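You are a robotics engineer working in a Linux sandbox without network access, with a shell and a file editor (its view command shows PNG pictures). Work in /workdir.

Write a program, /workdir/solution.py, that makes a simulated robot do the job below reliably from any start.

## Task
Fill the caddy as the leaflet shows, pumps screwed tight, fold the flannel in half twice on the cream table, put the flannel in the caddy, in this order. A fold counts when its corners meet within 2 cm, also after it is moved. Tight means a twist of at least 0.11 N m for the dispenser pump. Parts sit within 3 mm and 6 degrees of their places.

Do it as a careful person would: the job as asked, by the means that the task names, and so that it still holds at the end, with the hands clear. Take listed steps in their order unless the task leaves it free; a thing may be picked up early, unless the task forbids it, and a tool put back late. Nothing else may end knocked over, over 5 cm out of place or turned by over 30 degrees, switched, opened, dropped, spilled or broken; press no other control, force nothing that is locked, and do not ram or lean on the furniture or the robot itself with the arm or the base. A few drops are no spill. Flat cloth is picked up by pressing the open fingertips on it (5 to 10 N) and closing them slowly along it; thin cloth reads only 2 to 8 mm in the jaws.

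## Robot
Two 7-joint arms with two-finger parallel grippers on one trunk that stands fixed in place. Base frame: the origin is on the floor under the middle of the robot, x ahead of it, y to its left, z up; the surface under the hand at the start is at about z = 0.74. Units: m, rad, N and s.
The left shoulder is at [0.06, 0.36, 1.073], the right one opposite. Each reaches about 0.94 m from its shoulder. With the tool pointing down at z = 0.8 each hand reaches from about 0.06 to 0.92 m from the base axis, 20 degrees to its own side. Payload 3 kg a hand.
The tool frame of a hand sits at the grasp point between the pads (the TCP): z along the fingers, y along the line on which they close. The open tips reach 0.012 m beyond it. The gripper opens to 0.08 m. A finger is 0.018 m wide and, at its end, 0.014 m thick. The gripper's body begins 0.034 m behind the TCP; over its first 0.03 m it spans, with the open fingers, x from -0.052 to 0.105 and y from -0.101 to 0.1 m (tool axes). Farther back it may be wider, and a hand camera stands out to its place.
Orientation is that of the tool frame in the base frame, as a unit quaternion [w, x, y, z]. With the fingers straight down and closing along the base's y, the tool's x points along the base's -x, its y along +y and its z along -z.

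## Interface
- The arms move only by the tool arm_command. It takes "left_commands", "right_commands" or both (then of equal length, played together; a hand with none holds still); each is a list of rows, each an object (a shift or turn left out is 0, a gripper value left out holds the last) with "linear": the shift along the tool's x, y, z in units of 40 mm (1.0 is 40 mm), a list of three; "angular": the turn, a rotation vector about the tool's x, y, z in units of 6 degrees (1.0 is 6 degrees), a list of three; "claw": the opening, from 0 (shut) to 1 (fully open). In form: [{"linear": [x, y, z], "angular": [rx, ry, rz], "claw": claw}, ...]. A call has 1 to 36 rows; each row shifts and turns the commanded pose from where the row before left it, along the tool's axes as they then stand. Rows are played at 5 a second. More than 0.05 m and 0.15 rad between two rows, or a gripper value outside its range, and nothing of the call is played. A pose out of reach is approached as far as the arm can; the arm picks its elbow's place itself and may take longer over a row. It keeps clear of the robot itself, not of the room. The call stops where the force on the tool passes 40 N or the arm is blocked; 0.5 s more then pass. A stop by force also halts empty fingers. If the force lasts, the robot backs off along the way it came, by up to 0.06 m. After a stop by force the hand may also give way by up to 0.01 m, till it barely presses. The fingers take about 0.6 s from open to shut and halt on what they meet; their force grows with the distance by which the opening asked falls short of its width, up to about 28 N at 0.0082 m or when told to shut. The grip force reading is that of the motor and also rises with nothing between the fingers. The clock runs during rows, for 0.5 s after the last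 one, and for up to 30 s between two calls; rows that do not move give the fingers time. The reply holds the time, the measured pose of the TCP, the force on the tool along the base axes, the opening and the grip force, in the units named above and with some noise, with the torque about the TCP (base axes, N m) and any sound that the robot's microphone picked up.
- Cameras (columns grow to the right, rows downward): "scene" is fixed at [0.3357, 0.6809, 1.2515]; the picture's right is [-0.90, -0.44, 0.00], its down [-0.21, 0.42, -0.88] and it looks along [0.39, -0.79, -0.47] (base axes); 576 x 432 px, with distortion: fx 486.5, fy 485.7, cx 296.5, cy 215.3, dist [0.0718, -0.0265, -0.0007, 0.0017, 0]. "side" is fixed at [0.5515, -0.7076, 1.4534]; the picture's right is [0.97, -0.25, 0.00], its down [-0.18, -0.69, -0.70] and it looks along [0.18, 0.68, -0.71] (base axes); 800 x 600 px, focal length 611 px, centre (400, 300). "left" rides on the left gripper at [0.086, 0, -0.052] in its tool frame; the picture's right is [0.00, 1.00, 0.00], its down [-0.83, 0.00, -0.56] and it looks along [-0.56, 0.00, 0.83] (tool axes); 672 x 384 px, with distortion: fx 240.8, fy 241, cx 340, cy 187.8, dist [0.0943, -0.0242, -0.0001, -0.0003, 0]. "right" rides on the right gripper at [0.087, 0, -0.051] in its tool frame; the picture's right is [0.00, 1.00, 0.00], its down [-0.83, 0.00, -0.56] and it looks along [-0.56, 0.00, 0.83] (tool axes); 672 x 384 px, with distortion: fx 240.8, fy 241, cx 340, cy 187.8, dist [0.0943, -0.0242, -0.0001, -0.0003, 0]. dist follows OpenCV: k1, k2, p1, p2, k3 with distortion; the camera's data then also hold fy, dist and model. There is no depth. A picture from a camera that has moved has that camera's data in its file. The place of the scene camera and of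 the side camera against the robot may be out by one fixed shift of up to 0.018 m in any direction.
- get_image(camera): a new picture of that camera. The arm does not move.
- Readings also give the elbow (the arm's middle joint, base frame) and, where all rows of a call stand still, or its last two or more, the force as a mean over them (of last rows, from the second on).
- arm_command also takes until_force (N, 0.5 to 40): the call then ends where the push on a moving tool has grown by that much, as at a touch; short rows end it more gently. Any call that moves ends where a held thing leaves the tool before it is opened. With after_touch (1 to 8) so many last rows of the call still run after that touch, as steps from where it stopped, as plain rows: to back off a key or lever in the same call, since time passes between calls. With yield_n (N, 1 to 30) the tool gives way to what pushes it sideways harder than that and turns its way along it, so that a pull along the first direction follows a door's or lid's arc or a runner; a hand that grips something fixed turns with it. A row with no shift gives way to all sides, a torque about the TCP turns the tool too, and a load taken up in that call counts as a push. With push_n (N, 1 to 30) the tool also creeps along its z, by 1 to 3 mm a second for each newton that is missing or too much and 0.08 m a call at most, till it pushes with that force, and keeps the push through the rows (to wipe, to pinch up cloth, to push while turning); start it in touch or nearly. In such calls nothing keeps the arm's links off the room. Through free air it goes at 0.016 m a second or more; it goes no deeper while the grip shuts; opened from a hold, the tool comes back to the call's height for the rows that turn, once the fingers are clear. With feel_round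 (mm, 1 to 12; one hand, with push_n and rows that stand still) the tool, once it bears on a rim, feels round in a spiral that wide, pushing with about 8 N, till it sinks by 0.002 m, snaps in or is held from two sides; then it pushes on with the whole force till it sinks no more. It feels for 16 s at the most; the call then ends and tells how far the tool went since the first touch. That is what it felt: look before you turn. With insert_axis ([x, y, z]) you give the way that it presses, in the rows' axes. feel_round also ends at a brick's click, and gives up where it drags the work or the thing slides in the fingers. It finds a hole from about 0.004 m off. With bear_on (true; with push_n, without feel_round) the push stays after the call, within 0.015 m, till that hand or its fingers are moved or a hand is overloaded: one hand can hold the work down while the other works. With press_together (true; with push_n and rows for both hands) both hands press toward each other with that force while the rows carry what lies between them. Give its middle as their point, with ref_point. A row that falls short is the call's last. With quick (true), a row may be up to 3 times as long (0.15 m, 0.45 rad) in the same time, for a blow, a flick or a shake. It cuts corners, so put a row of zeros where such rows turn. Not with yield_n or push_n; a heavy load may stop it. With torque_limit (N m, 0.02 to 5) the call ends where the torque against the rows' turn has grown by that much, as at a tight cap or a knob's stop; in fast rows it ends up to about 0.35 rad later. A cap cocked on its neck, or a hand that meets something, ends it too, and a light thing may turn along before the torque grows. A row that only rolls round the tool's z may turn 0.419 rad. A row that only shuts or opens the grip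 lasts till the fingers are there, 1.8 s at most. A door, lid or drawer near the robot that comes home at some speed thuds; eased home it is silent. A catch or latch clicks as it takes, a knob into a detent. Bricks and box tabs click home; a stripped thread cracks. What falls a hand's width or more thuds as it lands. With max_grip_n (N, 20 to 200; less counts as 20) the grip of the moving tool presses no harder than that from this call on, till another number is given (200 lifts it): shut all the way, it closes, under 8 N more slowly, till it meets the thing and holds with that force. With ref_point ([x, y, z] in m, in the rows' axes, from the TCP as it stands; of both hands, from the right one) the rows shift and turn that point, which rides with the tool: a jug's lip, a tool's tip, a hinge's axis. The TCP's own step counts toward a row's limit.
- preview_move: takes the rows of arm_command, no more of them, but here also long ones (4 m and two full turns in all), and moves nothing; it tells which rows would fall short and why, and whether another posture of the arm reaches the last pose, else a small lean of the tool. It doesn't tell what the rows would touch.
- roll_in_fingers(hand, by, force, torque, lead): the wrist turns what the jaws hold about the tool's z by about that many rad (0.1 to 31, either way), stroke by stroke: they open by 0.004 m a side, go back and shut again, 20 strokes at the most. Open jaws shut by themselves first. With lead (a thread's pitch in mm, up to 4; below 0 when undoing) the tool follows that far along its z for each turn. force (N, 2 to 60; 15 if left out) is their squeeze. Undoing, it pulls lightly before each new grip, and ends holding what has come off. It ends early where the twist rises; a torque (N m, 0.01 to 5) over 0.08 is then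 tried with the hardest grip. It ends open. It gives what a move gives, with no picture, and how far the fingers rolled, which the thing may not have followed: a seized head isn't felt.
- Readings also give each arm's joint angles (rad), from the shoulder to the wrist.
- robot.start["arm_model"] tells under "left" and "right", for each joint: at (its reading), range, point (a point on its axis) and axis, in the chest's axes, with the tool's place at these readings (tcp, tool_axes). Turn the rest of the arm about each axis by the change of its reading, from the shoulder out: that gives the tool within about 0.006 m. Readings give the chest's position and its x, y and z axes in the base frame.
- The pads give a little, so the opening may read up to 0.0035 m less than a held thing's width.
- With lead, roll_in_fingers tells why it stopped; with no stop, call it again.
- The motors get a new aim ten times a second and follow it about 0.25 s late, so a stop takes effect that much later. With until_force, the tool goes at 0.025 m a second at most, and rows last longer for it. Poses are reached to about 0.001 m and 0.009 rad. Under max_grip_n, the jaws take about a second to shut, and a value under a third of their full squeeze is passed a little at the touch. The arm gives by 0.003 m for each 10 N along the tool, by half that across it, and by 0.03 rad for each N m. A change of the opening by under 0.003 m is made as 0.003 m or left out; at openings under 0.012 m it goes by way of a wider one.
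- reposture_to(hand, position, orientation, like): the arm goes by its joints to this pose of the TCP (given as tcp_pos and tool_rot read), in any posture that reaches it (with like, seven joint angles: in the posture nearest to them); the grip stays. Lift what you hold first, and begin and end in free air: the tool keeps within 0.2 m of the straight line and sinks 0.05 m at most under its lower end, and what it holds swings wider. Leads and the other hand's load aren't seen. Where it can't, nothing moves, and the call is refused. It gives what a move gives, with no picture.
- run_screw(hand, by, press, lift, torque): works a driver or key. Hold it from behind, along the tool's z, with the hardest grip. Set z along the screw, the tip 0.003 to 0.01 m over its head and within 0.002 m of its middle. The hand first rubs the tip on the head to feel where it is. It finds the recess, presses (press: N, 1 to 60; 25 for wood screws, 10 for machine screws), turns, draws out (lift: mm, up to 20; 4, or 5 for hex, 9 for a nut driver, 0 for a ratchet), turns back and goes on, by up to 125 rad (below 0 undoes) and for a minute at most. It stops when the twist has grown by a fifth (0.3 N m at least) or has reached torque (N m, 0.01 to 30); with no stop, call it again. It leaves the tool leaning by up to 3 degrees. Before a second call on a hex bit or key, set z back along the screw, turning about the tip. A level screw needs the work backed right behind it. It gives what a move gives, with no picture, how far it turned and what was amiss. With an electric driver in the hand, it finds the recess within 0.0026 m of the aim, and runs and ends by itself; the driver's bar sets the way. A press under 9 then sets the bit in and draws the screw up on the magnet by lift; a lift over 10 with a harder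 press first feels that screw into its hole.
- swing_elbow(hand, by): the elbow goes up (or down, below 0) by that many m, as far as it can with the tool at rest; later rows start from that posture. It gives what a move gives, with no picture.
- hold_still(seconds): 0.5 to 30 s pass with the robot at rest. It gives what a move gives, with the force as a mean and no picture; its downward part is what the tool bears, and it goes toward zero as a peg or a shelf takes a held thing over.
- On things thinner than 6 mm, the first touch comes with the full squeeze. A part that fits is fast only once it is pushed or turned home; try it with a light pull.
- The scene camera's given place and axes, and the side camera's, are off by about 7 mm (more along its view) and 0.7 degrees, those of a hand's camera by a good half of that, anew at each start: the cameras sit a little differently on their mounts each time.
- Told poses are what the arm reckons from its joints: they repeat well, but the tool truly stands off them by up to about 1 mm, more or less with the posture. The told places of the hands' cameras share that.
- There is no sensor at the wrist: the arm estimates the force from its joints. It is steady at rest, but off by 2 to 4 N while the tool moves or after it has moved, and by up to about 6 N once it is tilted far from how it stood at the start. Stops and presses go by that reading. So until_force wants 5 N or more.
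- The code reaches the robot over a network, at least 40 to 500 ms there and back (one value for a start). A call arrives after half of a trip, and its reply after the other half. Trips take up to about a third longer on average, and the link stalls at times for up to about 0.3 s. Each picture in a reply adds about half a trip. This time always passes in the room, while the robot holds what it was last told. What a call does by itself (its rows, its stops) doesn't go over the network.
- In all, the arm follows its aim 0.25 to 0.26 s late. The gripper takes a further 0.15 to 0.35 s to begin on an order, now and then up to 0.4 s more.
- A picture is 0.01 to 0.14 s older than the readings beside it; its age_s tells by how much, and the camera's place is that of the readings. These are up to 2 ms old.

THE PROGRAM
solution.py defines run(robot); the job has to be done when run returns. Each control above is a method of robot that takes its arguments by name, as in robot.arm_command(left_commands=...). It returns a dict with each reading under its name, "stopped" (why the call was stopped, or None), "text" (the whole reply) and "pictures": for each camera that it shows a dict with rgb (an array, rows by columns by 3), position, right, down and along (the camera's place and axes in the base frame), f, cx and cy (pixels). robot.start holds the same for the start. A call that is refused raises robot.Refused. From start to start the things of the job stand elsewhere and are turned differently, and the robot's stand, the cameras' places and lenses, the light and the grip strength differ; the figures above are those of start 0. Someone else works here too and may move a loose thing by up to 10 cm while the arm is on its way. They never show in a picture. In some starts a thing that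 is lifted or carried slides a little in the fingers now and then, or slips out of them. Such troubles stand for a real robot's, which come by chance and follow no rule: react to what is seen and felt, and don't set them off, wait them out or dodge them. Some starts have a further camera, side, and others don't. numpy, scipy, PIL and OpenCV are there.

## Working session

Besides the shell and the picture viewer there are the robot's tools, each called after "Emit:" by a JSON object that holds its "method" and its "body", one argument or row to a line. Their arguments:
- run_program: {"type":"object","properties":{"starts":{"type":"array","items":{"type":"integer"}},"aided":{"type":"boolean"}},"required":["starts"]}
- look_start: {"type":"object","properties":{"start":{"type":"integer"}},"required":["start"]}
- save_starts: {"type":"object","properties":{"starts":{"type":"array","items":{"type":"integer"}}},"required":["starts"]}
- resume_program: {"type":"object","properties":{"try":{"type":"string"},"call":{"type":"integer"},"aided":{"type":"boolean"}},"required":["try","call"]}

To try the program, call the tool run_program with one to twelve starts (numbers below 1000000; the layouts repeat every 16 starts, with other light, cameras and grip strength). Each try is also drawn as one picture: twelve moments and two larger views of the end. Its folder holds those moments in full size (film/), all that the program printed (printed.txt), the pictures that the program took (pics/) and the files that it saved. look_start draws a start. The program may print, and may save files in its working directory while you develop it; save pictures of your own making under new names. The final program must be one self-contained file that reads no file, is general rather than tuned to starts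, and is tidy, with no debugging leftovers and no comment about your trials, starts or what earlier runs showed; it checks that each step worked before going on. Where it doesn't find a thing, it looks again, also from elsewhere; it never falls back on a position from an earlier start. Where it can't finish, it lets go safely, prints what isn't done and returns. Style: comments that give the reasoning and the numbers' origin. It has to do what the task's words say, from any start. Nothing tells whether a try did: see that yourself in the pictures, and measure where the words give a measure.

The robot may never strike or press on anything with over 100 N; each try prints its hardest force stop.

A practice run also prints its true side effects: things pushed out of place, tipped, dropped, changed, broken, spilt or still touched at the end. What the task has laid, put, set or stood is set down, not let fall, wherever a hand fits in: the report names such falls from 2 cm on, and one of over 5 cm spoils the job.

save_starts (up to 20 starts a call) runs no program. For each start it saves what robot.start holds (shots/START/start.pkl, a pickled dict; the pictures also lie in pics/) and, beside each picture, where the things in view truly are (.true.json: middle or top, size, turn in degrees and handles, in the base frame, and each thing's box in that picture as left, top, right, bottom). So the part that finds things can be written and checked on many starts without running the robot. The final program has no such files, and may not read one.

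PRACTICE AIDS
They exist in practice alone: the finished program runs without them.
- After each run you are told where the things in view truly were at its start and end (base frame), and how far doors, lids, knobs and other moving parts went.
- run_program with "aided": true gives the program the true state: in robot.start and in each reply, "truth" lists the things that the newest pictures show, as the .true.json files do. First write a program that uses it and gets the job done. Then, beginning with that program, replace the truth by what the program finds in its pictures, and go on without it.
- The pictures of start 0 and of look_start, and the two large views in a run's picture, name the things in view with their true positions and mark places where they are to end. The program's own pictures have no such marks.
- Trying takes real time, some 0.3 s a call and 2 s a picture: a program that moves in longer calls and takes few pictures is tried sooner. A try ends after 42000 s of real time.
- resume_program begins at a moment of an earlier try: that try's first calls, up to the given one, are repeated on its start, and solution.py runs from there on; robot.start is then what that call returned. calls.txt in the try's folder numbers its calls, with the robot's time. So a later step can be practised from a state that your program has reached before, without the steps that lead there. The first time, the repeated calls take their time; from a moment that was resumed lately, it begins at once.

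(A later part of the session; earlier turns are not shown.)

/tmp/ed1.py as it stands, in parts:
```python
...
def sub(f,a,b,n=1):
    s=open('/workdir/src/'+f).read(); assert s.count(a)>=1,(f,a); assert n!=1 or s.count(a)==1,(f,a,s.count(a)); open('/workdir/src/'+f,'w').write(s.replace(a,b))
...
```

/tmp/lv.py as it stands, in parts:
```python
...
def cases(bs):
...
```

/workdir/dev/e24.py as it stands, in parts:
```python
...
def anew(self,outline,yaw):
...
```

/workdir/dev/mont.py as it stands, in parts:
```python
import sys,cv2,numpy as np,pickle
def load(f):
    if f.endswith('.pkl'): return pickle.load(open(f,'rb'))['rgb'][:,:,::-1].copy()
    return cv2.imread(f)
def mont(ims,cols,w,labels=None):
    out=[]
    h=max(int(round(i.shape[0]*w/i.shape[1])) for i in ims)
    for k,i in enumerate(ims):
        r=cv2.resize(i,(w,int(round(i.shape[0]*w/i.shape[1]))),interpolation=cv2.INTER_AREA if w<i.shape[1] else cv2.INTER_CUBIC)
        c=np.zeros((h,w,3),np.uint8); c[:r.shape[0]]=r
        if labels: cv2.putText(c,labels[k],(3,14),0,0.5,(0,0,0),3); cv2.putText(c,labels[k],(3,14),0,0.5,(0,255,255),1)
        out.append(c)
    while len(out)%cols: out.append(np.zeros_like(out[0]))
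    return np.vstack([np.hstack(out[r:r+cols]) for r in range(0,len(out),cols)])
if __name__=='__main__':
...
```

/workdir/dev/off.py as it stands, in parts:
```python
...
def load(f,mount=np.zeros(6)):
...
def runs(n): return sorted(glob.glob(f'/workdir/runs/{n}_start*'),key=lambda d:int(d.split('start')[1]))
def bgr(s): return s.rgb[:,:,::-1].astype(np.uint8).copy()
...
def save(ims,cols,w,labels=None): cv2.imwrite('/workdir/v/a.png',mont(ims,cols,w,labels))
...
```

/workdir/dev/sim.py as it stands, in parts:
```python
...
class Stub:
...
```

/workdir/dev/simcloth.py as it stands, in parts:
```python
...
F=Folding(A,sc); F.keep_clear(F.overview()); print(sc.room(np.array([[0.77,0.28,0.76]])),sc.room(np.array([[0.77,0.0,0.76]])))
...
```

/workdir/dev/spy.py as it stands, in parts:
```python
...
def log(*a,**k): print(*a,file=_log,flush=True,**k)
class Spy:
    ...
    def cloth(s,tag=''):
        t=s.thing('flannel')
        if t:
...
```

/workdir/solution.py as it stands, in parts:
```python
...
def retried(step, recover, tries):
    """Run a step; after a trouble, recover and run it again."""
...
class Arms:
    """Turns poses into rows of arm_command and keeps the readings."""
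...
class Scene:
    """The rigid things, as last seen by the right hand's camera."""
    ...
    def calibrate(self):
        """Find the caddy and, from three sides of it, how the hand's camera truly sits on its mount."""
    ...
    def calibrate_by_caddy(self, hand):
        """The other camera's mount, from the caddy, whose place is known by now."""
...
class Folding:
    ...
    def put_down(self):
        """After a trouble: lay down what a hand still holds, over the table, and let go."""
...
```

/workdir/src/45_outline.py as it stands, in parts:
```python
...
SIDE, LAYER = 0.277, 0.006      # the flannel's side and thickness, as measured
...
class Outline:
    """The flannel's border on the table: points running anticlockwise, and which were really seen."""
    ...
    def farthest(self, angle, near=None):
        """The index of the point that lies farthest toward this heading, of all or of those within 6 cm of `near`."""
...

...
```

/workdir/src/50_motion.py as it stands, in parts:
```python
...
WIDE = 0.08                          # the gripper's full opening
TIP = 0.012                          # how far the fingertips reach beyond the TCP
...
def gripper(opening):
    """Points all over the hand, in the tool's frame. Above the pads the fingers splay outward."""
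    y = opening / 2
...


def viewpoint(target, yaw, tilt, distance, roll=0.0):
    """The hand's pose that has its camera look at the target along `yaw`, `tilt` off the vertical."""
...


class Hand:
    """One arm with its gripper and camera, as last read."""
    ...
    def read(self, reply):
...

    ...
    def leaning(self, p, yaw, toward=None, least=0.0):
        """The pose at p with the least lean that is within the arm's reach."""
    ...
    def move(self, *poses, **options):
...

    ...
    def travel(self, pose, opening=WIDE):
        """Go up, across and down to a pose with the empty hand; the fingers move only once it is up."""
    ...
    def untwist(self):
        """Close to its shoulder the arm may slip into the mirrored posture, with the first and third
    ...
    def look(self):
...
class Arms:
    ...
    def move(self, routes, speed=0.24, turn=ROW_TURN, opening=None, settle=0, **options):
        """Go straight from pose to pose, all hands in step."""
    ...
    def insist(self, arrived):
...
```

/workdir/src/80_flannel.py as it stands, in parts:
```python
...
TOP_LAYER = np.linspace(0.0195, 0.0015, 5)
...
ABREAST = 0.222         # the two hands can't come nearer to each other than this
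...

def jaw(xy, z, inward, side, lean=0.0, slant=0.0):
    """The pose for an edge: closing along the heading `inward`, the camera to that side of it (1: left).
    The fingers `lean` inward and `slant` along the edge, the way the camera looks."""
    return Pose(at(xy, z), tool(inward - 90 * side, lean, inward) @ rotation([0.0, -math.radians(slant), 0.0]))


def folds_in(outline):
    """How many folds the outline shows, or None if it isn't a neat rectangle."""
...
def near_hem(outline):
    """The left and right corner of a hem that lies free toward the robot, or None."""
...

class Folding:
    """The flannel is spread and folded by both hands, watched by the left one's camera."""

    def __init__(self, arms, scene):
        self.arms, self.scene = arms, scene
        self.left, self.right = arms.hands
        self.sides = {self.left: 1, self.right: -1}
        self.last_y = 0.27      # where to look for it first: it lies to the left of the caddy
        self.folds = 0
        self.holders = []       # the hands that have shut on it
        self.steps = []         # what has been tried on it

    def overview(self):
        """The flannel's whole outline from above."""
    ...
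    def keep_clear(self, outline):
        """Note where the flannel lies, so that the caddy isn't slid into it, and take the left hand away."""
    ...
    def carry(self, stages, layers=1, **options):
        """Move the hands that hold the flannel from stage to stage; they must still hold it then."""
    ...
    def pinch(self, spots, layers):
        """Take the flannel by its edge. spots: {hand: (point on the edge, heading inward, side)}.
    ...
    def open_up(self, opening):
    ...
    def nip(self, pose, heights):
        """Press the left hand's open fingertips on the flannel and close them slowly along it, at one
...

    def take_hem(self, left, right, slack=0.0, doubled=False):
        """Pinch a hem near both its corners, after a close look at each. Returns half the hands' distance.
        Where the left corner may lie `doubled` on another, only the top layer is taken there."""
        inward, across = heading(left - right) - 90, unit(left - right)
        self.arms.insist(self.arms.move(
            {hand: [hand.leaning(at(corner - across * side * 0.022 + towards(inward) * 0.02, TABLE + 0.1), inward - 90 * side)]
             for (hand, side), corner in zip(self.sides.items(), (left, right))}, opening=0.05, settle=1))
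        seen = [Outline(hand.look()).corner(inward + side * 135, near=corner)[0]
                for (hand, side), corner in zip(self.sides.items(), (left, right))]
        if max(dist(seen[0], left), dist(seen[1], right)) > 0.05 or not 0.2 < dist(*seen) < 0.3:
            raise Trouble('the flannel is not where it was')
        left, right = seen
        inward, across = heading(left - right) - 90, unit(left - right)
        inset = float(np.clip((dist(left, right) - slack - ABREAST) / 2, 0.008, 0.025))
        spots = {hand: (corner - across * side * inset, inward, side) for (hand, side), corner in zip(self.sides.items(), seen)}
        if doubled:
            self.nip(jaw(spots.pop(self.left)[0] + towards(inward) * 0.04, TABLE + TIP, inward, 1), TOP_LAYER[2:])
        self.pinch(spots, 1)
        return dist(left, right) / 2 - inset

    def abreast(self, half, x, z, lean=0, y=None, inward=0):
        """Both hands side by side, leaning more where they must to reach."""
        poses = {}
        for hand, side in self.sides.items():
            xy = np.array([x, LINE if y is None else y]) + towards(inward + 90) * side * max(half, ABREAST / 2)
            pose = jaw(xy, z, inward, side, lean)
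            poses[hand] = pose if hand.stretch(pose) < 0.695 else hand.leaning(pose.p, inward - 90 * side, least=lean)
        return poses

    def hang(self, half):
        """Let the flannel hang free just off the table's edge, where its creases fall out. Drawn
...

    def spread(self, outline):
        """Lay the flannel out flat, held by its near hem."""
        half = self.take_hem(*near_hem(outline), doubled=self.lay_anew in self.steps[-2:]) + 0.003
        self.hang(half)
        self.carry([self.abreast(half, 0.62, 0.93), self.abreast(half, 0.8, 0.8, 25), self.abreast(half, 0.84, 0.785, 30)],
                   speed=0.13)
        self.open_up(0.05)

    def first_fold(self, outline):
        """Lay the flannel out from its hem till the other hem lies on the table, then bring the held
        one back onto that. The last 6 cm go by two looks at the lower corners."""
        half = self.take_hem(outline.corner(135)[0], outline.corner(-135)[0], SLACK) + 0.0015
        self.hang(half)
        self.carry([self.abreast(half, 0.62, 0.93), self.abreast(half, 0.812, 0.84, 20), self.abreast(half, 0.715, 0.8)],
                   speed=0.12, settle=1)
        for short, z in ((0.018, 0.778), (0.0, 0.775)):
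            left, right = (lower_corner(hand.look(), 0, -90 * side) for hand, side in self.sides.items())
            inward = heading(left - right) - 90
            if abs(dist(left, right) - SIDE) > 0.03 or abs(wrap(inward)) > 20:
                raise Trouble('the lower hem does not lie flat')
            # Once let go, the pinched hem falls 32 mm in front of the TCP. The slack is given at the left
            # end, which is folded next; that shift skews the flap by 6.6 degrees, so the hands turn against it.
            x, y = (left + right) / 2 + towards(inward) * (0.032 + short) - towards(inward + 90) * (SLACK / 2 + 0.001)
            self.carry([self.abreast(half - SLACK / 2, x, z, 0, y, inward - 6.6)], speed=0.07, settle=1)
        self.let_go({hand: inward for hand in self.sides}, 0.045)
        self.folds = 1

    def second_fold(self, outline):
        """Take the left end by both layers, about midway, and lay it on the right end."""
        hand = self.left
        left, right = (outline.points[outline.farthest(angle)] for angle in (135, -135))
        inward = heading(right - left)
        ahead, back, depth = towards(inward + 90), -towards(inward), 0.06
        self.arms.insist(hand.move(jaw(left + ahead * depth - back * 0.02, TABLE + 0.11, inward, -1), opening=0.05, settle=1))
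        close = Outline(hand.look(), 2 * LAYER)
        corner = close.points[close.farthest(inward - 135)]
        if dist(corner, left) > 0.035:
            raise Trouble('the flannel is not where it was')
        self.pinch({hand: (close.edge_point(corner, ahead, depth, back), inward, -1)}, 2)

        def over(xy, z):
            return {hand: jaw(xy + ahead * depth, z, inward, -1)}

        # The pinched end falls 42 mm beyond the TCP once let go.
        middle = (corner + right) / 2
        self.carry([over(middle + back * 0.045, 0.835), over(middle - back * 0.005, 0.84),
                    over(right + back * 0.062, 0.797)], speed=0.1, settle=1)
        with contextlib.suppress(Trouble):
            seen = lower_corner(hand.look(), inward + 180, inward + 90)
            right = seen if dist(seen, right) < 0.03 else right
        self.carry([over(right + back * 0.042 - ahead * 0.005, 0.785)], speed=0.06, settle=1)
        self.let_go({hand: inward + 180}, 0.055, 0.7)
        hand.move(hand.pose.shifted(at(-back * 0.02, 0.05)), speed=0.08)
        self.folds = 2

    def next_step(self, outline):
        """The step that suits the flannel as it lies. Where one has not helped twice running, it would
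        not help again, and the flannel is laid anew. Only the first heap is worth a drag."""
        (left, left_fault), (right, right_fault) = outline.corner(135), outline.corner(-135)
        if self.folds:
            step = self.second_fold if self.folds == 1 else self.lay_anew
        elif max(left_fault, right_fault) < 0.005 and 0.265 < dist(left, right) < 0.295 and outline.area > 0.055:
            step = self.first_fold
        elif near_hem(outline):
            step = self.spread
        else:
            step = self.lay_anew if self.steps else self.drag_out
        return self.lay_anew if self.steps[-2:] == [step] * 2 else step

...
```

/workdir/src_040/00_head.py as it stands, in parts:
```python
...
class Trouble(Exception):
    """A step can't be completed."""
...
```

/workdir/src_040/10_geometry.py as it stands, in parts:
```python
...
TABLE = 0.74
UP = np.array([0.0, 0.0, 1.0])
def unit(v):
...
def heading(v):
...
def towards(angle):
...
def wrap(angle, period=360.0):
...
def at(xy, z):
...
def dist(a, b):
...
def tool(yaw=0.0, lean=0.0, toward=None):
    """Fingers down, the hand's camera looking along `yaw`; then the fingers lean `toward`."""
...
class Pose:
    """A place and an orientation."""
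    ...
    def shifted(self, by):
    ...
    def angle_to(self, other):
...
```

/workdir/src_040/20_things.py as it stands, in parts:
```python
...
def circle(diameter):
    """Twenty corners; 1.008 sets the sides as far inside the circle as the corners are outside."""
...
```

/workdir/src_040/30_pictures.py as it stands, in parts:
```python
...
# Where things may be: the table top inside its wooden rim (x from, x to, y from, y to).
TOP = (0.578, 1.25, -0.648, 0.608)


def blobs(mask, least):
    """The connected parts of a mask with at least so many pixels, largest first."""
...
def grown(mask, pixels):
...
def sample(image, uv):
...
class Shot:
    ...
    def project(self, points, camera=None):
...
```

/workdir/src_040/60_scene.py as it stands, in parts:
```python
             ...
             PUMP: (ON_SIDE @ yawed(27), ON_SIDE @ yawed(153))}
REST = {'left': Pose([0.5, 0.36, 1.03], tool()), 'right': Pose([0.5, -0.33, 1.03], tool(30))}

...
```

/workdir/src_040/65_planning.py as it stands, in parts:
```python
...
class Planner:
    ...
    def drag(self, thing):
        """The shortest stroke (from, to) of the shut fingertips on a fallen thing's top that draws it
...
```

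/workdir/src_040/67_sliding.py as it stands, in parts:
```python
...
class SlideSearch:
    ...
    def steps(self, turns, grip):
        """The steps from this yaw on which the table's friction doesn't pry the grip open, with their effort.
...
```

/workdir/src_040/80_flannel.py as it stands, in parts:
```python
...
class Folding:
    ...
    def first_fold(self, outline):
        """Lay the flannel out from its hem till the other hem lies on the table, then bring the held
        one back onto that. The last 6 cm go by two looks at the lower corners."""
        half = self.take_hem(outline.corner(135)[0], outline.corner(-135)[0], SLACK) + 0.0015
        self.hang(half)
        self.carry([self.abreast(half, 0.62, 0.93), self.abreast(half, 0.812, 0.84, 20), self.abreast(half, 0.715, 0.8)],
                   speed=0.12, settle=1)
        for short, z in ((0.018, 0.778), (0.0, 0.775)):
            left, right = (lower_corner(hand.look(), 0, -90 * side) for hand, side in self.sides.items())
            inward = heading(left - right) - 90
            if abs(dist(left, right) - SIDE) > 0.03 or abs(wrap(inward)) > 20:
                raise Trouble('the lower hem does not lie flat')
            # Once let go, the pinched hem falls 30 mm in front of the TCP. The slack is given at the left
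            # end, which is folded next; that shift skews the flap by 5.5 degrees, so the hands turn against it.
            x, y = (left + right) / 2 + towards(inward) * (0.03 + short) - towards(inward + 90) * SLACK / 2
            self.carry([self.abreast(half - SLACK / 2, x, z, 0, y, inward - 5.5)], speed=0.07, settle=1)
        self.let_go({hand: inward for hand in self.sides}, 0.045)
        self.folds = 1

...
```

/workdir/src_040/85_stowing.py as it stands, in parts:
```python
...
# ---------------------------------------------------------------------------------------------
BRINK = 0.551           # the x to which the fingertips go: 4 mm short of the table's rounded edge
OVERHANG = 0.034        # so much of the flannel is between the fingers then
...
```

View /workdir/v/a.png

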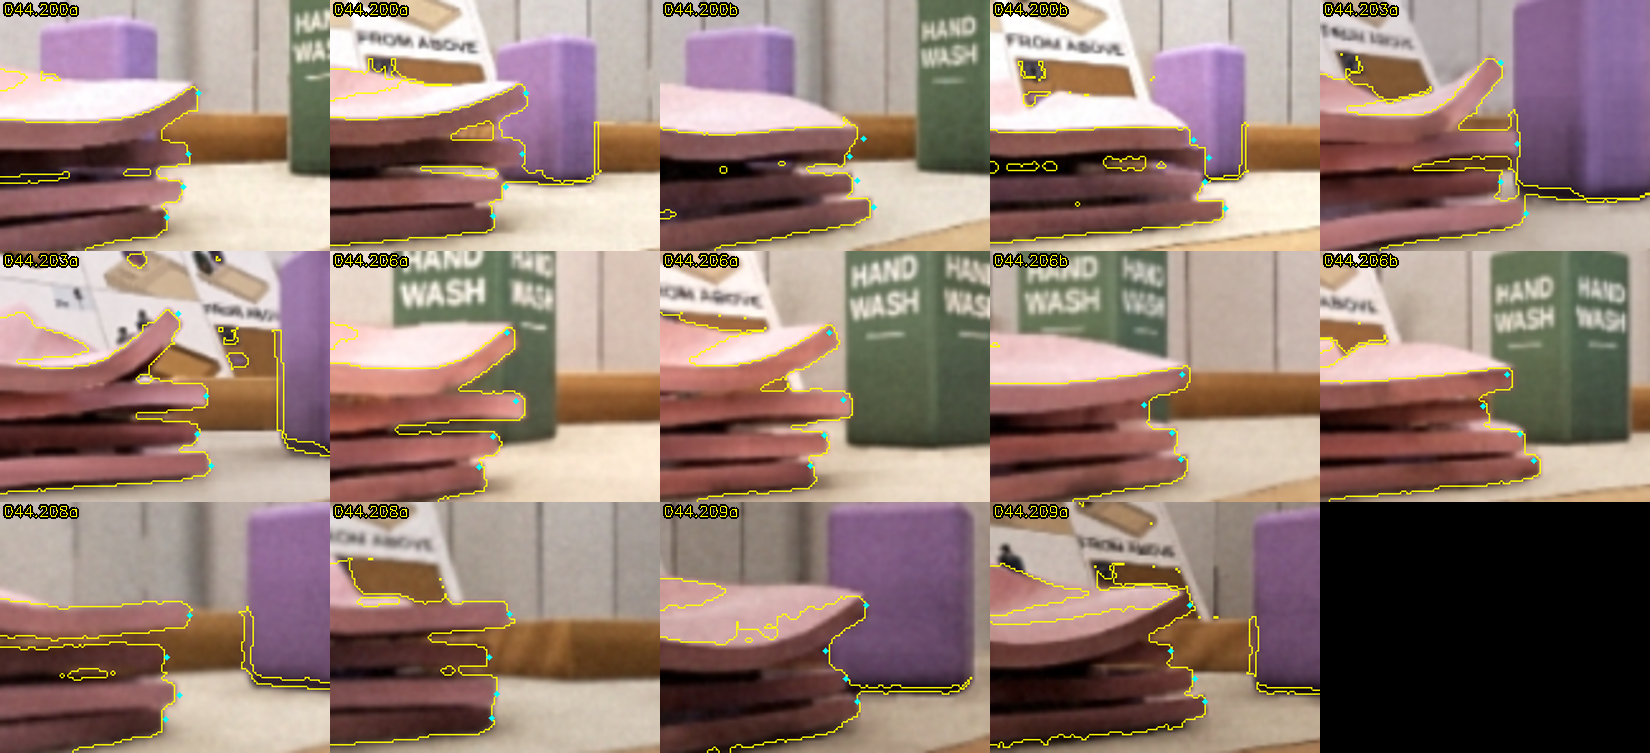

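```bash
cd /workdir; cat > /tmp/e1.py <<'E'
exec(open('/tmp/ed1.py').read())
f='45_outline.py'
s=open('/workdir/src/'+f).read().rstrip('\n')+'''


def layer_ends(shot, corner, cream):
    """From a level look past the folded flannel's loose corners: for each layer from the lowest up, the
    upright plane through the camera in which its corner lies, as a normal and an offset along it."""
    cell, right = 0.0005, towards(heading(corner - shot.camera.xy) - 90)
    across, heights = np.meshgrid(np.arange(-0.04, 0.025, cell), np.arange(-0.005, 0.045, cell))
    plane = at(corner, TABLE) + across[..., None] * at(right, 0.0) + heights[..., None] * UP
    rgb = cv2.GaussianBlur(sample(shot.rgb, shot.project(plane)), (0, 0), 0.8)
    # The layers' edges have no sheen, so their hue sets them off even from wood and from the soap.
    logs = np.log((rgb + 4) / cream)
    red, blue = logs[..., 0] - logs[..., 1], logs[..., 2] - logs[..., 1]
    found = blobs(grown(grown((red > 0.12) & (-0.7 * red < blue) & (blue < 1.2 * red), -2), 2), 1000)
    if not found:
        raise Trouble("the flannel's corners are not in view")
    ends = np.where(found[0], across, across.min()).max(1)
    # Heights count from where the lowest layer's end meets the table.
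    foot = np.argmax(ends > np.median(ends[np.abs(heights[:, 0] - LAYER / 2) < 0.002]) - 0.004)
    above = (np.arange(len(ends)) - foot) * cell
    reach = [np.median(ends[np.abs(above - middle) < 0.0016]) for middle in (0.003, 0.009, 0.015)]
    normals = [towards(heading(corner + right * end - shot.camera.xy) - 90) for end in reach + [ends[above > 0.019].max()]]
    return [(normal, normal @ shot.camera.xy) for normal in normals]


'''
open('/workdir/src/'+f,'w').write(s)
E
python3 /tmp/e1.py; cat > dev/lv2.py <<'E'
from lv import *
for name,corner,t,shots,cream in cases(sys.argv[1:]):
    if len(shots)<2: continue
    V=[layer_ends(s,corner,cream) for s in shots]
    c=np.array([np.linalg.solve(*map(np.array,zip(*pl))) for pl in zip(*V)])
    e=((c-c[0])-(t[:,:2]-t[0,:2]))*1000
    per=[[round(1000*(n@p[:2]-o)) for (n,o),p in zip(v,t)] for v in V]
    G=lambda c:1000*max(dist(a[:2],b[:2]) for a in c for b in c)
    print(name,'true %.0f est %.0f'%(G(t),G(c)),e[1:].round().astype(int).tolist(),per)
E
./py dev/lv2.py 044
```

```text
044.200a true 8 est 12 [[-1, 2], [1, -1], [1, -1]] [[0, 1, 1, 1], [0, 1, 0, 0]]
044.200b true 21 est 83 [[2, -2], [-6, 8], [-37, 56]] [[1, 2, 1, 2], [1, 1, 3, 38]]
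044.203a true 11 est 19 [[1, -1], [-1, 0], [-6, 3]] [[1, 1, 0, -2], [1, 0, 0, 0]]
044.206a true 7 est 9 [[-1, 1], [1, -2], [-2, 1]] [[-1, -1, -1, -2], [0, 0, -1, -1]]
044.206b true 19 est 21 [[1, 0], [0, 1], [-1, 1]] [[-1, -1, -1, -1], [-1, -1, 0, -1]]
044.208a true 6 est 319 [[1, 0], [-1, 1], [269, -174]] [[1, 1, 1, 35], [0, 0, 1, 0]]
044.209a true 17 est 12 [[-1, 2], [-2, 3], [3, -3]] [[0, 0, 0, 1], [0, 1, 1, 0]]
```

```bash
cd /workdir; cat > /tmp/e1.py <<'E'
exec(open('/tmp/ed1.py').read())
f='45_outline.py'
cut(f,'    found = blobs(grown(grown((red','    normals = [','''    edges = grown(grown((red > 0.12) & (-0.7 * red < blue) & (blue < 1.2 * red), -2), 2)
    layers = [blob for blob in blobs(edges, 200) if blob[:, 0].any()]
    if not layers:
        raise Trouble("the flannel's corners are not in view")
    ends = np.where(np.any(layers, axis=0), across, across.min()).max(1)
    # Heights count from where the lowest layer's end meets the table.
    foot = np.argmax(ends > np.median(ends[np.abs(heights[:, 0] - LAYER / 2) < 0.002]) - 0.004)
    above = (np.arange(len(ends)) - foot) * cell
    reach = [np.median(ends[np.abs(above - (k + 0.5) * LAYER) < 0.0016]) for k in range(3)]
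    # The top layer's corner may curl up, or droop over the one below.
    curled, drooping = ends[above > 3.5 * LAYER].max(), ends[above > 2.7 * LAYER].max()
    reach.append(curled if curled > min(reach) - 0.025 else drooping)
''')
sub(f,'for end in reach + [ends[above > 0.019].max()]]','for end in reach]')
f='60_scene.py'
sub(f,"Pose([0.5, 0.36, 1.03], tool())","Pose([0.5, 0.48, 1.03], tool())")
f='80_flannel.py'
sub(f,'falls 32 mm in front','falls 30 mm in front'); sub(f,'(0.032 + short)','(0.03 + short)'); sub(f,'by 6.6 degrees','by 6.3 degrees'); sub(f,'inward - 6.6)','inward - 6.3)')
sub(f,'ahead * 0.005, 0.785','ahead * 0.004, 0.785')
sub(f,'''

def jaw(''','''
# Laying it in the tray shifts the layers by up to 5 mm, so a wider gap than 15 mm between the corners is
# worth folding again; with each new folding the bound comes nearer to the 20 mm that count.
GAPS = (0.015, 0.016, 0.018, 0.02)


def jaw(''')
sub(f,'''class Folding:''','''def wedge(outline):
    """Of a flannel that trails to the left from a tip: a spot on its top flap near that flap's end, and
    the tip. None if it lies otherwise."""
    tip = outline.points[outline.farthest(-90)]
    along, inward = unit(outline.middle - tip), heading(outline.middle - tip) - 90
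    cut = (outline.points[np.abs((outline.points - tip) @ along - 0.23) < 0.004] - tip) @ towards(inward)
    if abs(wrap(inward)) > 35 or tip[0] > 0.75 or len(cut) < 2:
        return None
    return tip + along * 0.23 + towards(inward) * min((cut.min() + cut.max()) / 2, cut.min() + 0.075), tip


class Folding:''')
sub(f,'''        self.steps = []         # what has been tried on it
''','''        self.steps = []         # what has been tried on it
        self.passed = False     # whether its corners, as they lie, have been judged
''')
cut(f,'    def take_hem(self','    def abreast(','''    def hover(self, left, right):
        """Bring both hands over these spots, from where their cameras see them close."""
        inward, across = heading(left - right) - 90, unit(left - right)
        inset = min(0.022, (dist(left, right) - ABREAST) / 2)
        self.arms.insist(self.arms.move(
            {hand: [hand.leaning(at(spot - across * side * inset + towards(inward) * 0.02, TABLE + 0.1), inward - 90 * side)]
             for (hand, side), spot in zip(self.sides.items(), (left, right))}, opening=0.05, settle=1))

    def take_hem(self, left, right, slack=0.0):
        """Pinch a hem near both its corners, after a close look at each. Returns half the hands' distance."""
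        inward = heading(left - right) - 90
        self.hover(left, right)
        seen = [Outline(hand.look()).corner(inward + side * 135, near=corner)[0]
                for (hand, side), corner in zip(self.sides.items(), (left, right))]
        if max(dist(seen[0], left), dist(seen[1], right)) > 0.05 or not 0.2 < dist(*seen) < 0.3:
            raise Trouble('the flannel is not where it was')
        left, right = seen
        inward, across = heading(left - right) - 90, unit(left - right)
        inset = float(np.clip((dist(left, right) - slack - ABREAST) / 2, 0.008, 0.025))
        self.pinch({hand: (corner - across * side * inset, inward, side)
                    for (hand, side), corner in zip(self.sides.items(), seen)}, 1)
        return dist(left, right) / 2 - inset

''')
cut(f,'    def spread(self','    def first_fold(','''    def lay_flat(self, half):
        self.hang(half)
        self.carry([self.abreast(half, 0.62, 0.93), self.abreast(half, 0.8, 0.8, 25), self.abreast(half, 0.84, 0.785, 30)],
                   speed=0.13)
        self.open_up(0.05)

    def spread(self, outline):
        """Lay the flannel out flat, held by its near hem."""
        self.lay_flat(self.take_hem(*near_hem(outline)) + 0.003)

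    def open_out(self, outline):
        """Lay a wedge out flat, held by its tip and by its top flap, which ends in the next corner."""
        flap, tip = wedge(outline)
        inward = heading(flap - tip) - 90
        self.hover(flap, tip)
        close = Outline(self.right.look())
        tip = close.points[close.farthest(inward - 90, near=tip)]
        # The slant keeps the wrists apart.
        self.nip(jaw(flap, TABLE + TIP + 0.001, inward, 1, slant=10), TOP_LAYER[1:])
        self.pinch({self.right: (tip + towards(inward + 90) * 0.015 - towards(inward) * 0.012, inward, -1)}, 1)
        self.lay_flat(ABREAST / 2)

''')
cut(f,'    def next_step(self',None,'''    def corner_gap(self, outline):
        """How far apart the four loose corners lie, by two level looks from beyond the table's edge."""
        hand, inward, planes = self.right, wrap(outline.yaw, 90), []
        corner = outline.points[outline.farthest(inward - 135)]
        for go, yaw in ((hand.travel, inward - 18), (functools.partial(hand.move, settle=1), inward - 50)):
            pose = viewpoint(at(corner, TABLE + 0.013), yaw, 88, 0.16)
            points = pose.points(gripper(WIDE))
            go(pose.shifted(UP * max(0.0, TABLE + 0.006 - points[points[:, 0] > RIM - 0.015, 2].min(initial=1.0))))
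            planes.append(layer_ends(hand.look(), corner, hand.cream))
        hand.travel(REST['right'])
        hand.untwist()
        corners = [np.linalg.solve(*map(np.array, zip(*pair))) for pair in zip(*planes)]
        return max(dist(a, b) for a, b in itertools.combinations(corners, 2))

    def corners_meet(self, outline):
        """Whether to go on with the flannel as it is folded."""
        foldings = self.steps.count(self.second_fold)
        if not self.passed:
            self.keep_clear(outline)
            gap = self.corner_gap(outline)
            self.passed = gap < GAPS[min(foldings, len(GAPS)) - 1]
            if not self.passed:
                print(f"The flannel's corners lie {gap * 1000:.0f} mm apart.")
                self.passed = foldings >= len(GAPS)
        return self.passed

    def next_step(self, outline):
        """The step that suits the flannel as it lies. Where one has not helped twice running, it would
        not help again, and the flannel is laid anew. Only the first heap is worth a drag."""
        (left, left_fault), (right, right_fault) = outline.corner(135), outline.corner(-135)
        if self.folds:
            step = self.second_fold if self.folds == folds_in(outline) == 1 else self.lay_anew
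        elif max(left_fault, right_fault) < 0.005 and 0.265 < dist(left, right) < 0.295 and outline.area > 0.055:
            step = self.first_fold
        elif self.steps[-1:] == [self.lay_anew] and wedge(outline):
            step = self.open_out
        elif near_hem(outline):
            step = self.spread
        else:
            step = self.lay_anew if self.steps else self.drag_out
        return self.lay_anew if self.steps[-2:] == [step] * 2 else step

    def fold(self):
        """Take the flannel, step by step as it is seen to lie, to two folds. Returns its outline then."""
        for _ in range(12):
            outline = self.overview()
            if outline.area > 0.05:     # too large to be folded
                self.folds = 0
            if self.folds == folds_in(outline) == 2 and self.corners_meet(outline):
                self.keep_clear(outline)
                return outline
            self.steps.append(self.next_step(outline))
            self.passed = False
            self.steps[-1](outline)
        raise Trouble('the flannel does not come to lie neatly')

''')
sub('30_pictures.py','''TOP = (0.578, 1.25, -0.648, 0.608)
''','''TOP = (0.578, 1.25, -0.648, 0.608)
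RIM = 0.555     # the x of that rim's rounded front edge
''')
sub('85_stowing.py',"BRINK = 0.551           # the x to which the fingertips go: 4 mm short of the table's rounded edge","BRINK = RIM - 0.004     # the x to which the fingertips go")
E
python3 /tmp/e1.py; ./py dev/lv2.py 044; grep -n "REST" src/*.py | cut -c1-150; cat > /tmp/w.py <<'E'
from off import *
import re
ims=[];lab=[]
for d in runs('044'):
    L=open(d+'/log.txt').read(); M=pickle.load(open(d+'/mounts.pkl','rb')); st=re.findall(r'step cloth (\[\[.*\]\]).*\nSTEP (\S+) (\d+)',L)
    if d[-3:] not in('200','203','206','208'): continue
    for (_,p,_),(c,name,n) in zip(st[:-1],st[1:]):
        if p not in('lay_anew','second_fold') or name=='second_fold': continue
        s=load(f'{d}/shot_{int(n):03d}.pkl',M['left']); o=Outline(s); w=wedge(o); im=bgr(s)
        if w:
            for p in w: cv2.circle(im,tuple(s.project(at(p,0.755)).round().astype(int).tolist()),3,(255,0,0),-1)
        ims.append(im[::-1,::-1][120:,150:520]); lab.append(d[23:]+' %.3f'%o.area)
save(ims,6,270,lab)
E
./py /tmp/w.py; grep -a -h "^over1" runs/034_*/log.txt | grep -a -o "area [0-9.]*" | sort | sed -n '1p;$p'
```

```text
044.200a true 8 est 12 [[-1, 2], [1, -1], [1, -1]] [[0, 1, 1, 1], [0, 1, 0, 0]]
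044.200b true 21 est 16 [[2, -2], [-6, 8], [1, 0]] [[1, 2, 1, 2], [1, 1, 3, 1]]
044.203a true 11 est 13 [[1, -1], [-1, 0], [-1, 0]] [[1, 1, 0, 0], [1, 0, 0, 0]]
044.206a true 7 est 8 [[-1, 1], [1, -2], [0, -1]] [[-1, -1, -1, -1], [0, 0, -1, -1]]
044.206b true 19 est 21 [[1, 0], [0, 1], [-1, 1]] [[-1, -1, -1, -1], [-1, -1, 0, -1]]
044.208a true 6 est 7 [[1, 0], [-1, 1], [-1, 0]] [[1, 1, 1, 0], [0, 0, 1, 0]]
044.209a true 17 est 12 [[-1, 2], [-2, 3], [3, -3]] [[0, 0, 0, 1], [0, 1, 1, 0]]
src/30_pictures.py:136:        return cv2.resize(within.astype(np.uint8), self.size[::-1], interpolation=cv2.INTER_NEAREST) > 0
src/60_scene.py:11:REST = {'left': Pose([0.5, 0.48, 1.03], tool()), 'right': Pose([0.5, -0.33, 1.03], tool(30))}
src/60_scene.py:172:            hand.travel(REST[hand.name])
src/80_flannel.py:84:                                             right: [right.overhead(right.pose), REST['right']]}, opening=WIDE, settle=1))
src/80_flannel.py:98:        self.left.travel(REST['left'])
src/80_flannel.py:166:            other.move(other.overhead(other.pose), REST[other.name])
src/80_flannel.py:369:        hand.travel(REST['right'])
src/85_stowing.py:43:        hand.travel(REST['left'])
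src/90_run.py:40:            hand.travel(REST[hand.name])
area 0.0382
area 0.0403
```

View /workdir/v/a.png

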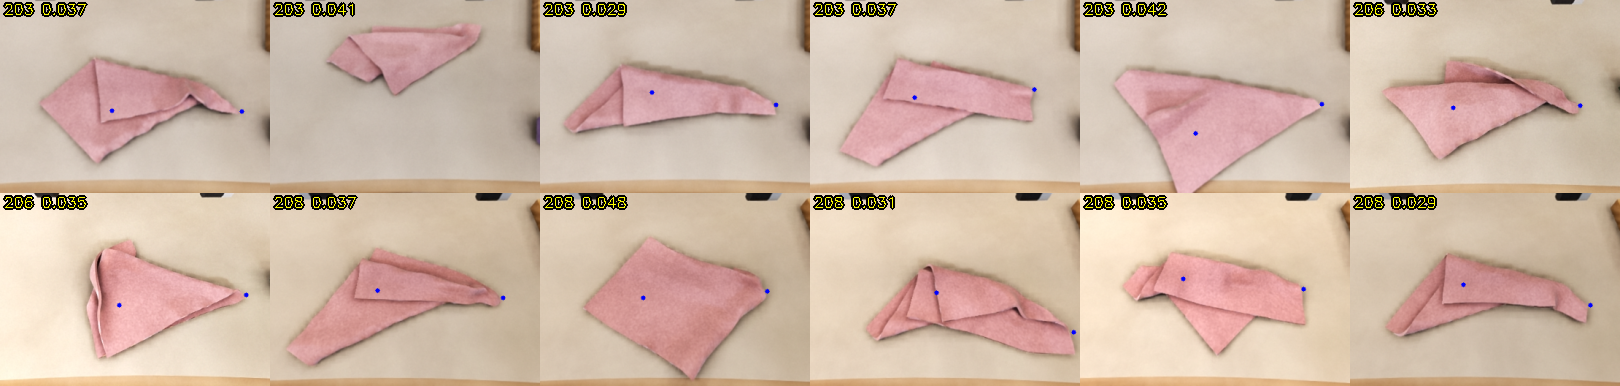

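```bash
cd /workdir; cat > dev/e26.py <<'E'
# ---- cloth trials: fold, level view, unfold on purpose, fold again
def gaps(c): return np.round(sorted(np.linalg.norm((c[i]-c[j])[:2])*1000 for i in range(4) for j in range(i))).astype(int).tolist()
def run(robot):
    globals()['S']=Spy(robot); A=Arms(S); sc=Scene(A.right); F=Folding(A,sc); t0=time.time(); out=[]
    try:
        F.keep_clear(F.overview()); sc.calibrate(); sc.calibrate_by_caddy(A.left); pickle.dump({h.name:h.mount for h in A.hands},open('mounts.pkl','wb')); sc.heaps=[]
        ns=F.next_step; nip=F.nip; cg=F.corner_gap
        def next_step(o):
            if len(F.steps)>11: raise RuntimeError('enough')
            r=ns(o); S.cloth('fold1' if F.folds==1 else 'step'); log('STEP',r.__name__,S.n); return r
        def nip2(p,h): nip(p,h); log('NIP %.4f'%(A.left.pose.p[2]-p.p[2]-0.012),A.left.width)
        def rec(): log('RECOVER'); F.put_down()
        def gap(o):
            inward=wrap(o.yaw,90); log('CORNER n%d'%S.n,o.points[o.farthest(inward-135)].round(4).tolist(),round(inward,1)); g=gaps(S.cloth('fold'))[-1]
            e=cg(o); S.cloth('after'); out.append((g,round(e*1000)))
            if len(out)==1: log('UNFOLDED')
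            return 0.03 if len(out)==1 else 0.0
        F.next_step=next_step; F.nip=nip2; F.corner_gap=gap
        retried(F.fold,rec,4)
    except Exception as e: log(traceback.format_exc()); print('EXC',str(e)[:80])
    print(out,[s.__name__[:4] for s in F.steps],round(time.time()-t0))
E
cat src/[0-9]*.py dev/spy.py dev/e26.py > solution.py; python3 -m py_compile solution.py; ./py -m pyflakes solution.py 2>/dev/null | head; cat dev/simcloth.py | head -60
```

```text
from sim import *
import off
d='/workdir/runs/011_start%s/'%sys.argv[1]; M=pickle.load(open(d+'mounts.pkl','rb'))
seq=iter('heap heap heap brought a0hl a0hr spread0 bhl bhr halfl halfr nearl nearr fold1 chl arc2 fold2 fold2 brink end'.split())
def look(h):
    t=next(seq)
    if t=='brink': return load('/workdir/runs/033_start0/shot_t1c.pkl',pickle.load(open('/workdir/runs/033_start0/mounts.pkl','rb'))['right'])
    s=load(d+f'shot_{t}.pkl',M[h.name]); assert s.raw['cam']==h.name,t
    print(t,'pose diff',(h.pose.p-s.hand.p)*1000,round(h.pose.angle_to(s.hand),1)); return s
Hand.look=look
k=int(sys.argv[1])%16; st=Stub(k); A=st.A=Arms(st); sc=st.sc=Scene(A.right); st.sliding=True; st.w=0.007
sc.caddy.pose=layout(k)[0]; sc.lotion.pose=sc.caddy.pose@Pose.standing(POCKET_X,POCKET_Y,0,FLOOR); sc.load=[sc.lotion]
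F=Folding(A,sc); F.keep_clear(F.overview()); print(sc.room(np.array([[0.77,0.28,0.76]])),sc.room(np.array([[0.77,0.0,0.76]])))
W=Stowing(F); F.fold(); W.stow(); W.check_in_tray(); print(st.notes,st.s['time'])
```

```bash
cd /workdir; sed -n 1,50p dev/sim.py | cut -c1-220; cat > dev/simredo.py <<'E'
from sim import *
import off
d='/workdir/runs/044_start200/'; M=pickle.load(open(d+'mounts.pkl','rb'))
seq=iter('024 a_90 a_88 028 029 031'.split())
def look(h):
    t=next(seq); s=load(d+f'shot_{t}.pkl',M[s_cam(t)]); h.cream=s.cream if h.cream is None else h.cream
    print(t,s.raw['cam'],h.name,'pose diff',(h.pose.p-s.hand.p)*1000,round(h.pose.angle_to(s.hand),1)); return s
def s_cam(t): return pickle.load(open(d+f'shot_{t}.pkl','rb'))['cam']
Hand.look=look
st=Stub(0); A=st.A=Arms(st); sc=st.sc=Scene(A.right); st.sliding=True; st.w=0.007
F=Folding(A,sc); F.folds=2; F.steps=[F.second_fold]; o=F.overview(); print(F.corners_meet(o)); F.steps.append(F.next_step(o)); F.steps[-1](o); o=F.overview(); s=F.next_step(o); print(s.__name__); s(o); print(st.notes)
E
grep -a "shot" runs/044_start200/log.txt | sed -n 22,36p | tr '\n' ';'; ./py dev/simredo.py 2>&1 | tail
```

```text
# kinematic stub with perfect perception, for the rigid steps: tests planning, reach and collisions
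import sys,pickle,json,glob,time,os,io,contextlib
from off import *
import off; off.ROLL=19
def layout(k):
    if k<16:
        T={}
        for f in glob.glob(f'/workdir/shots/{k}/pics/*.true.json'):
            d=json.load(open(f)); d=d['things'] if isinstance(d,dict) else d
            T.update({t['name']:t for t in d if 'centre' in t})
        T.setdefault('pump holder',dict(centre=[0.65,-0.45],yaw=-100))
        return [Pose.standing(*T[n]['centre'][:2],T[n]['yaw']) for n in('caddy','soap bar','hand wash bottle','hand lotion bottle','pump holder')]
    r=np.random.RandomState(k); U=r.uniform
    while True:
        P=[Pose.standing(U(.79,.855),U(-.35,-.17),U(-120,-60)),Pose.standing(U(.595,.73),U(-.23,0),U(-33,33)),Pose.standing(U(.595,.73),U(-.225,-.1),U(-122,-58)),Pose.standing(U(.6,.68),U(-.33,-.275),U(-122,-53)),Pose.st
        W=[Thing(b,p) for b,p in zip((CADDY,SOAP,WASH,LOTION,HOLDER),P)]
        if all(max(a.gap(b.pose.points(b.body.skin)),b.gap(a.pose.points(a.body.skin)))>0.012 for a,b in itertools.combinations(W,2)): return P
class Stub:
    class Refused(Exception): pass
    def __init__(s,k):
        s.start=pickle.load(open(f'/workdir/shots/{k%16}/start.pkl','rb')); s.s={a:b for a,b in s.start.items() if a!='pictures'}; s.notes=[]; s.low=(1,None); s.w=0.0
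    def arm_command(s,**kw):
        for h in('left','right'):
            rows=kw.get(h+'_commands')
            if not rows: continue
            q=s.s[h+'_tool_rot']; R=Rotation.from_quat(list(q[1:])+[q[0]]).as_matrix(); p=np.array(s.s[h+'_tcp_pos']); hand=getattr(s.A,h)
            for r in rows:
                l=np.array(r['linear'])*.04; a=np.radians(np.array(r['angular'])*6); assert np.linalg.norm(l)<=.05 and np.linalg.norm(a)<=.15
                p=p+R@l; R=R@rotation(a); P=Pose(p,R)
                if 'claw' in r: s.s[h+'_grip_width']=r['claw']*.08 if r['claw']>0 else s.w
                if hand.stretch(P)>0.70 or not -116<hand.twist(P)*(1 if h=='right' else -1)<175: s.notes.append(('FAR',p.round(3),round(hand.stretch(P),3),round(hand.twist(P))))
                if h=='right' and s.sc.caddy.pose is not None and not s.sliding:
                    ro=s.sc.room(P.points(gripper(round(s.s[h+'_grip_width'],3))),*([s.F.carried[0]] if s.F.carried else s.skip))
                    if ro<s.low[0]: s.low=(ro,p.round(3))
            q=Rotation.from_matrix(R).as_quat(); s.s[h+'_tool_rot']=[q[3],*q[:3]]; s.s[h+'_tcp_pos']=p; n=len(rows)
        s.s['time']+=n*.2+.8
        return dict(s.s)
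    def roll_in_fingers(s,**k): s.s['right_grip_width']=0.048; return {**s.s,'fingers rolled':18.8,'stopped':'the twist at the wrist rose'}
Hand.look=lambda s:None
Scene.confirm=lambda s,t,sh:True
Scene.missing=lambda s,sh:[]
Scene.locate=lambda s,t:None
Filling.refit_in_hand=lambda s,sh,any_way:None
Filling.seen_down=lambda s,p,b:(s.hand.travel(s.hand.overhead(s.hand.pose)),True)[1]
def one(k,prep=None):
    st=Stub(k); A=st.A=Arms(st); sc=st.sc=Scene(A.right); F=st.F=Filling(A,sc); st.skip=[]; st.sliding=False; out=[]
    for t,p in zip(sc.things,layout(k)): t.pose=p
    for t,x in zip(sc.pumps,(-0.03,0.03)): t.pose=sc.holder.pose@Pose.standing(x,0,0,0.075)
    sc.home=sc.caddy.pose; sc.heaps=[Thing(Body('f','pink',[Prism(rectangle(0.2,0.22),0,0.04)]),Pose.standing(0.77,0.28,0))]
    g=F.grasp
#66 shot 022 left;#73 shot 023 left;#78 shot 024 left;#81 shot a_90 right;#83 shot a_88 right;#88 shot 027 left;#90 shot 028 left;#99 shot 029 left;#101 shot 030 left;#102 shot 031 right;#120 shot 032 left;#122 shot 033 left;#123 shot 034 right;#131 shot 035 left;#132 shot 036 right;024 left left pose diff [  0.1 138.3  -0.3] 0.4
a_90 right right pose diff [-24.07  -3.06  -0.53] 14.2
a_88 right right pose diff [0.38 0.32 0.27] 0.4
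True
028 left left pose diff [ 0.34 -2.44 -0.9 ] 0.5
029 left left pose diff [ 0.2 -1.4  1.3] 0.5
open_out
031 right right pose diff [  8.14 -23.31   0.2 ] 16.3
[]
```

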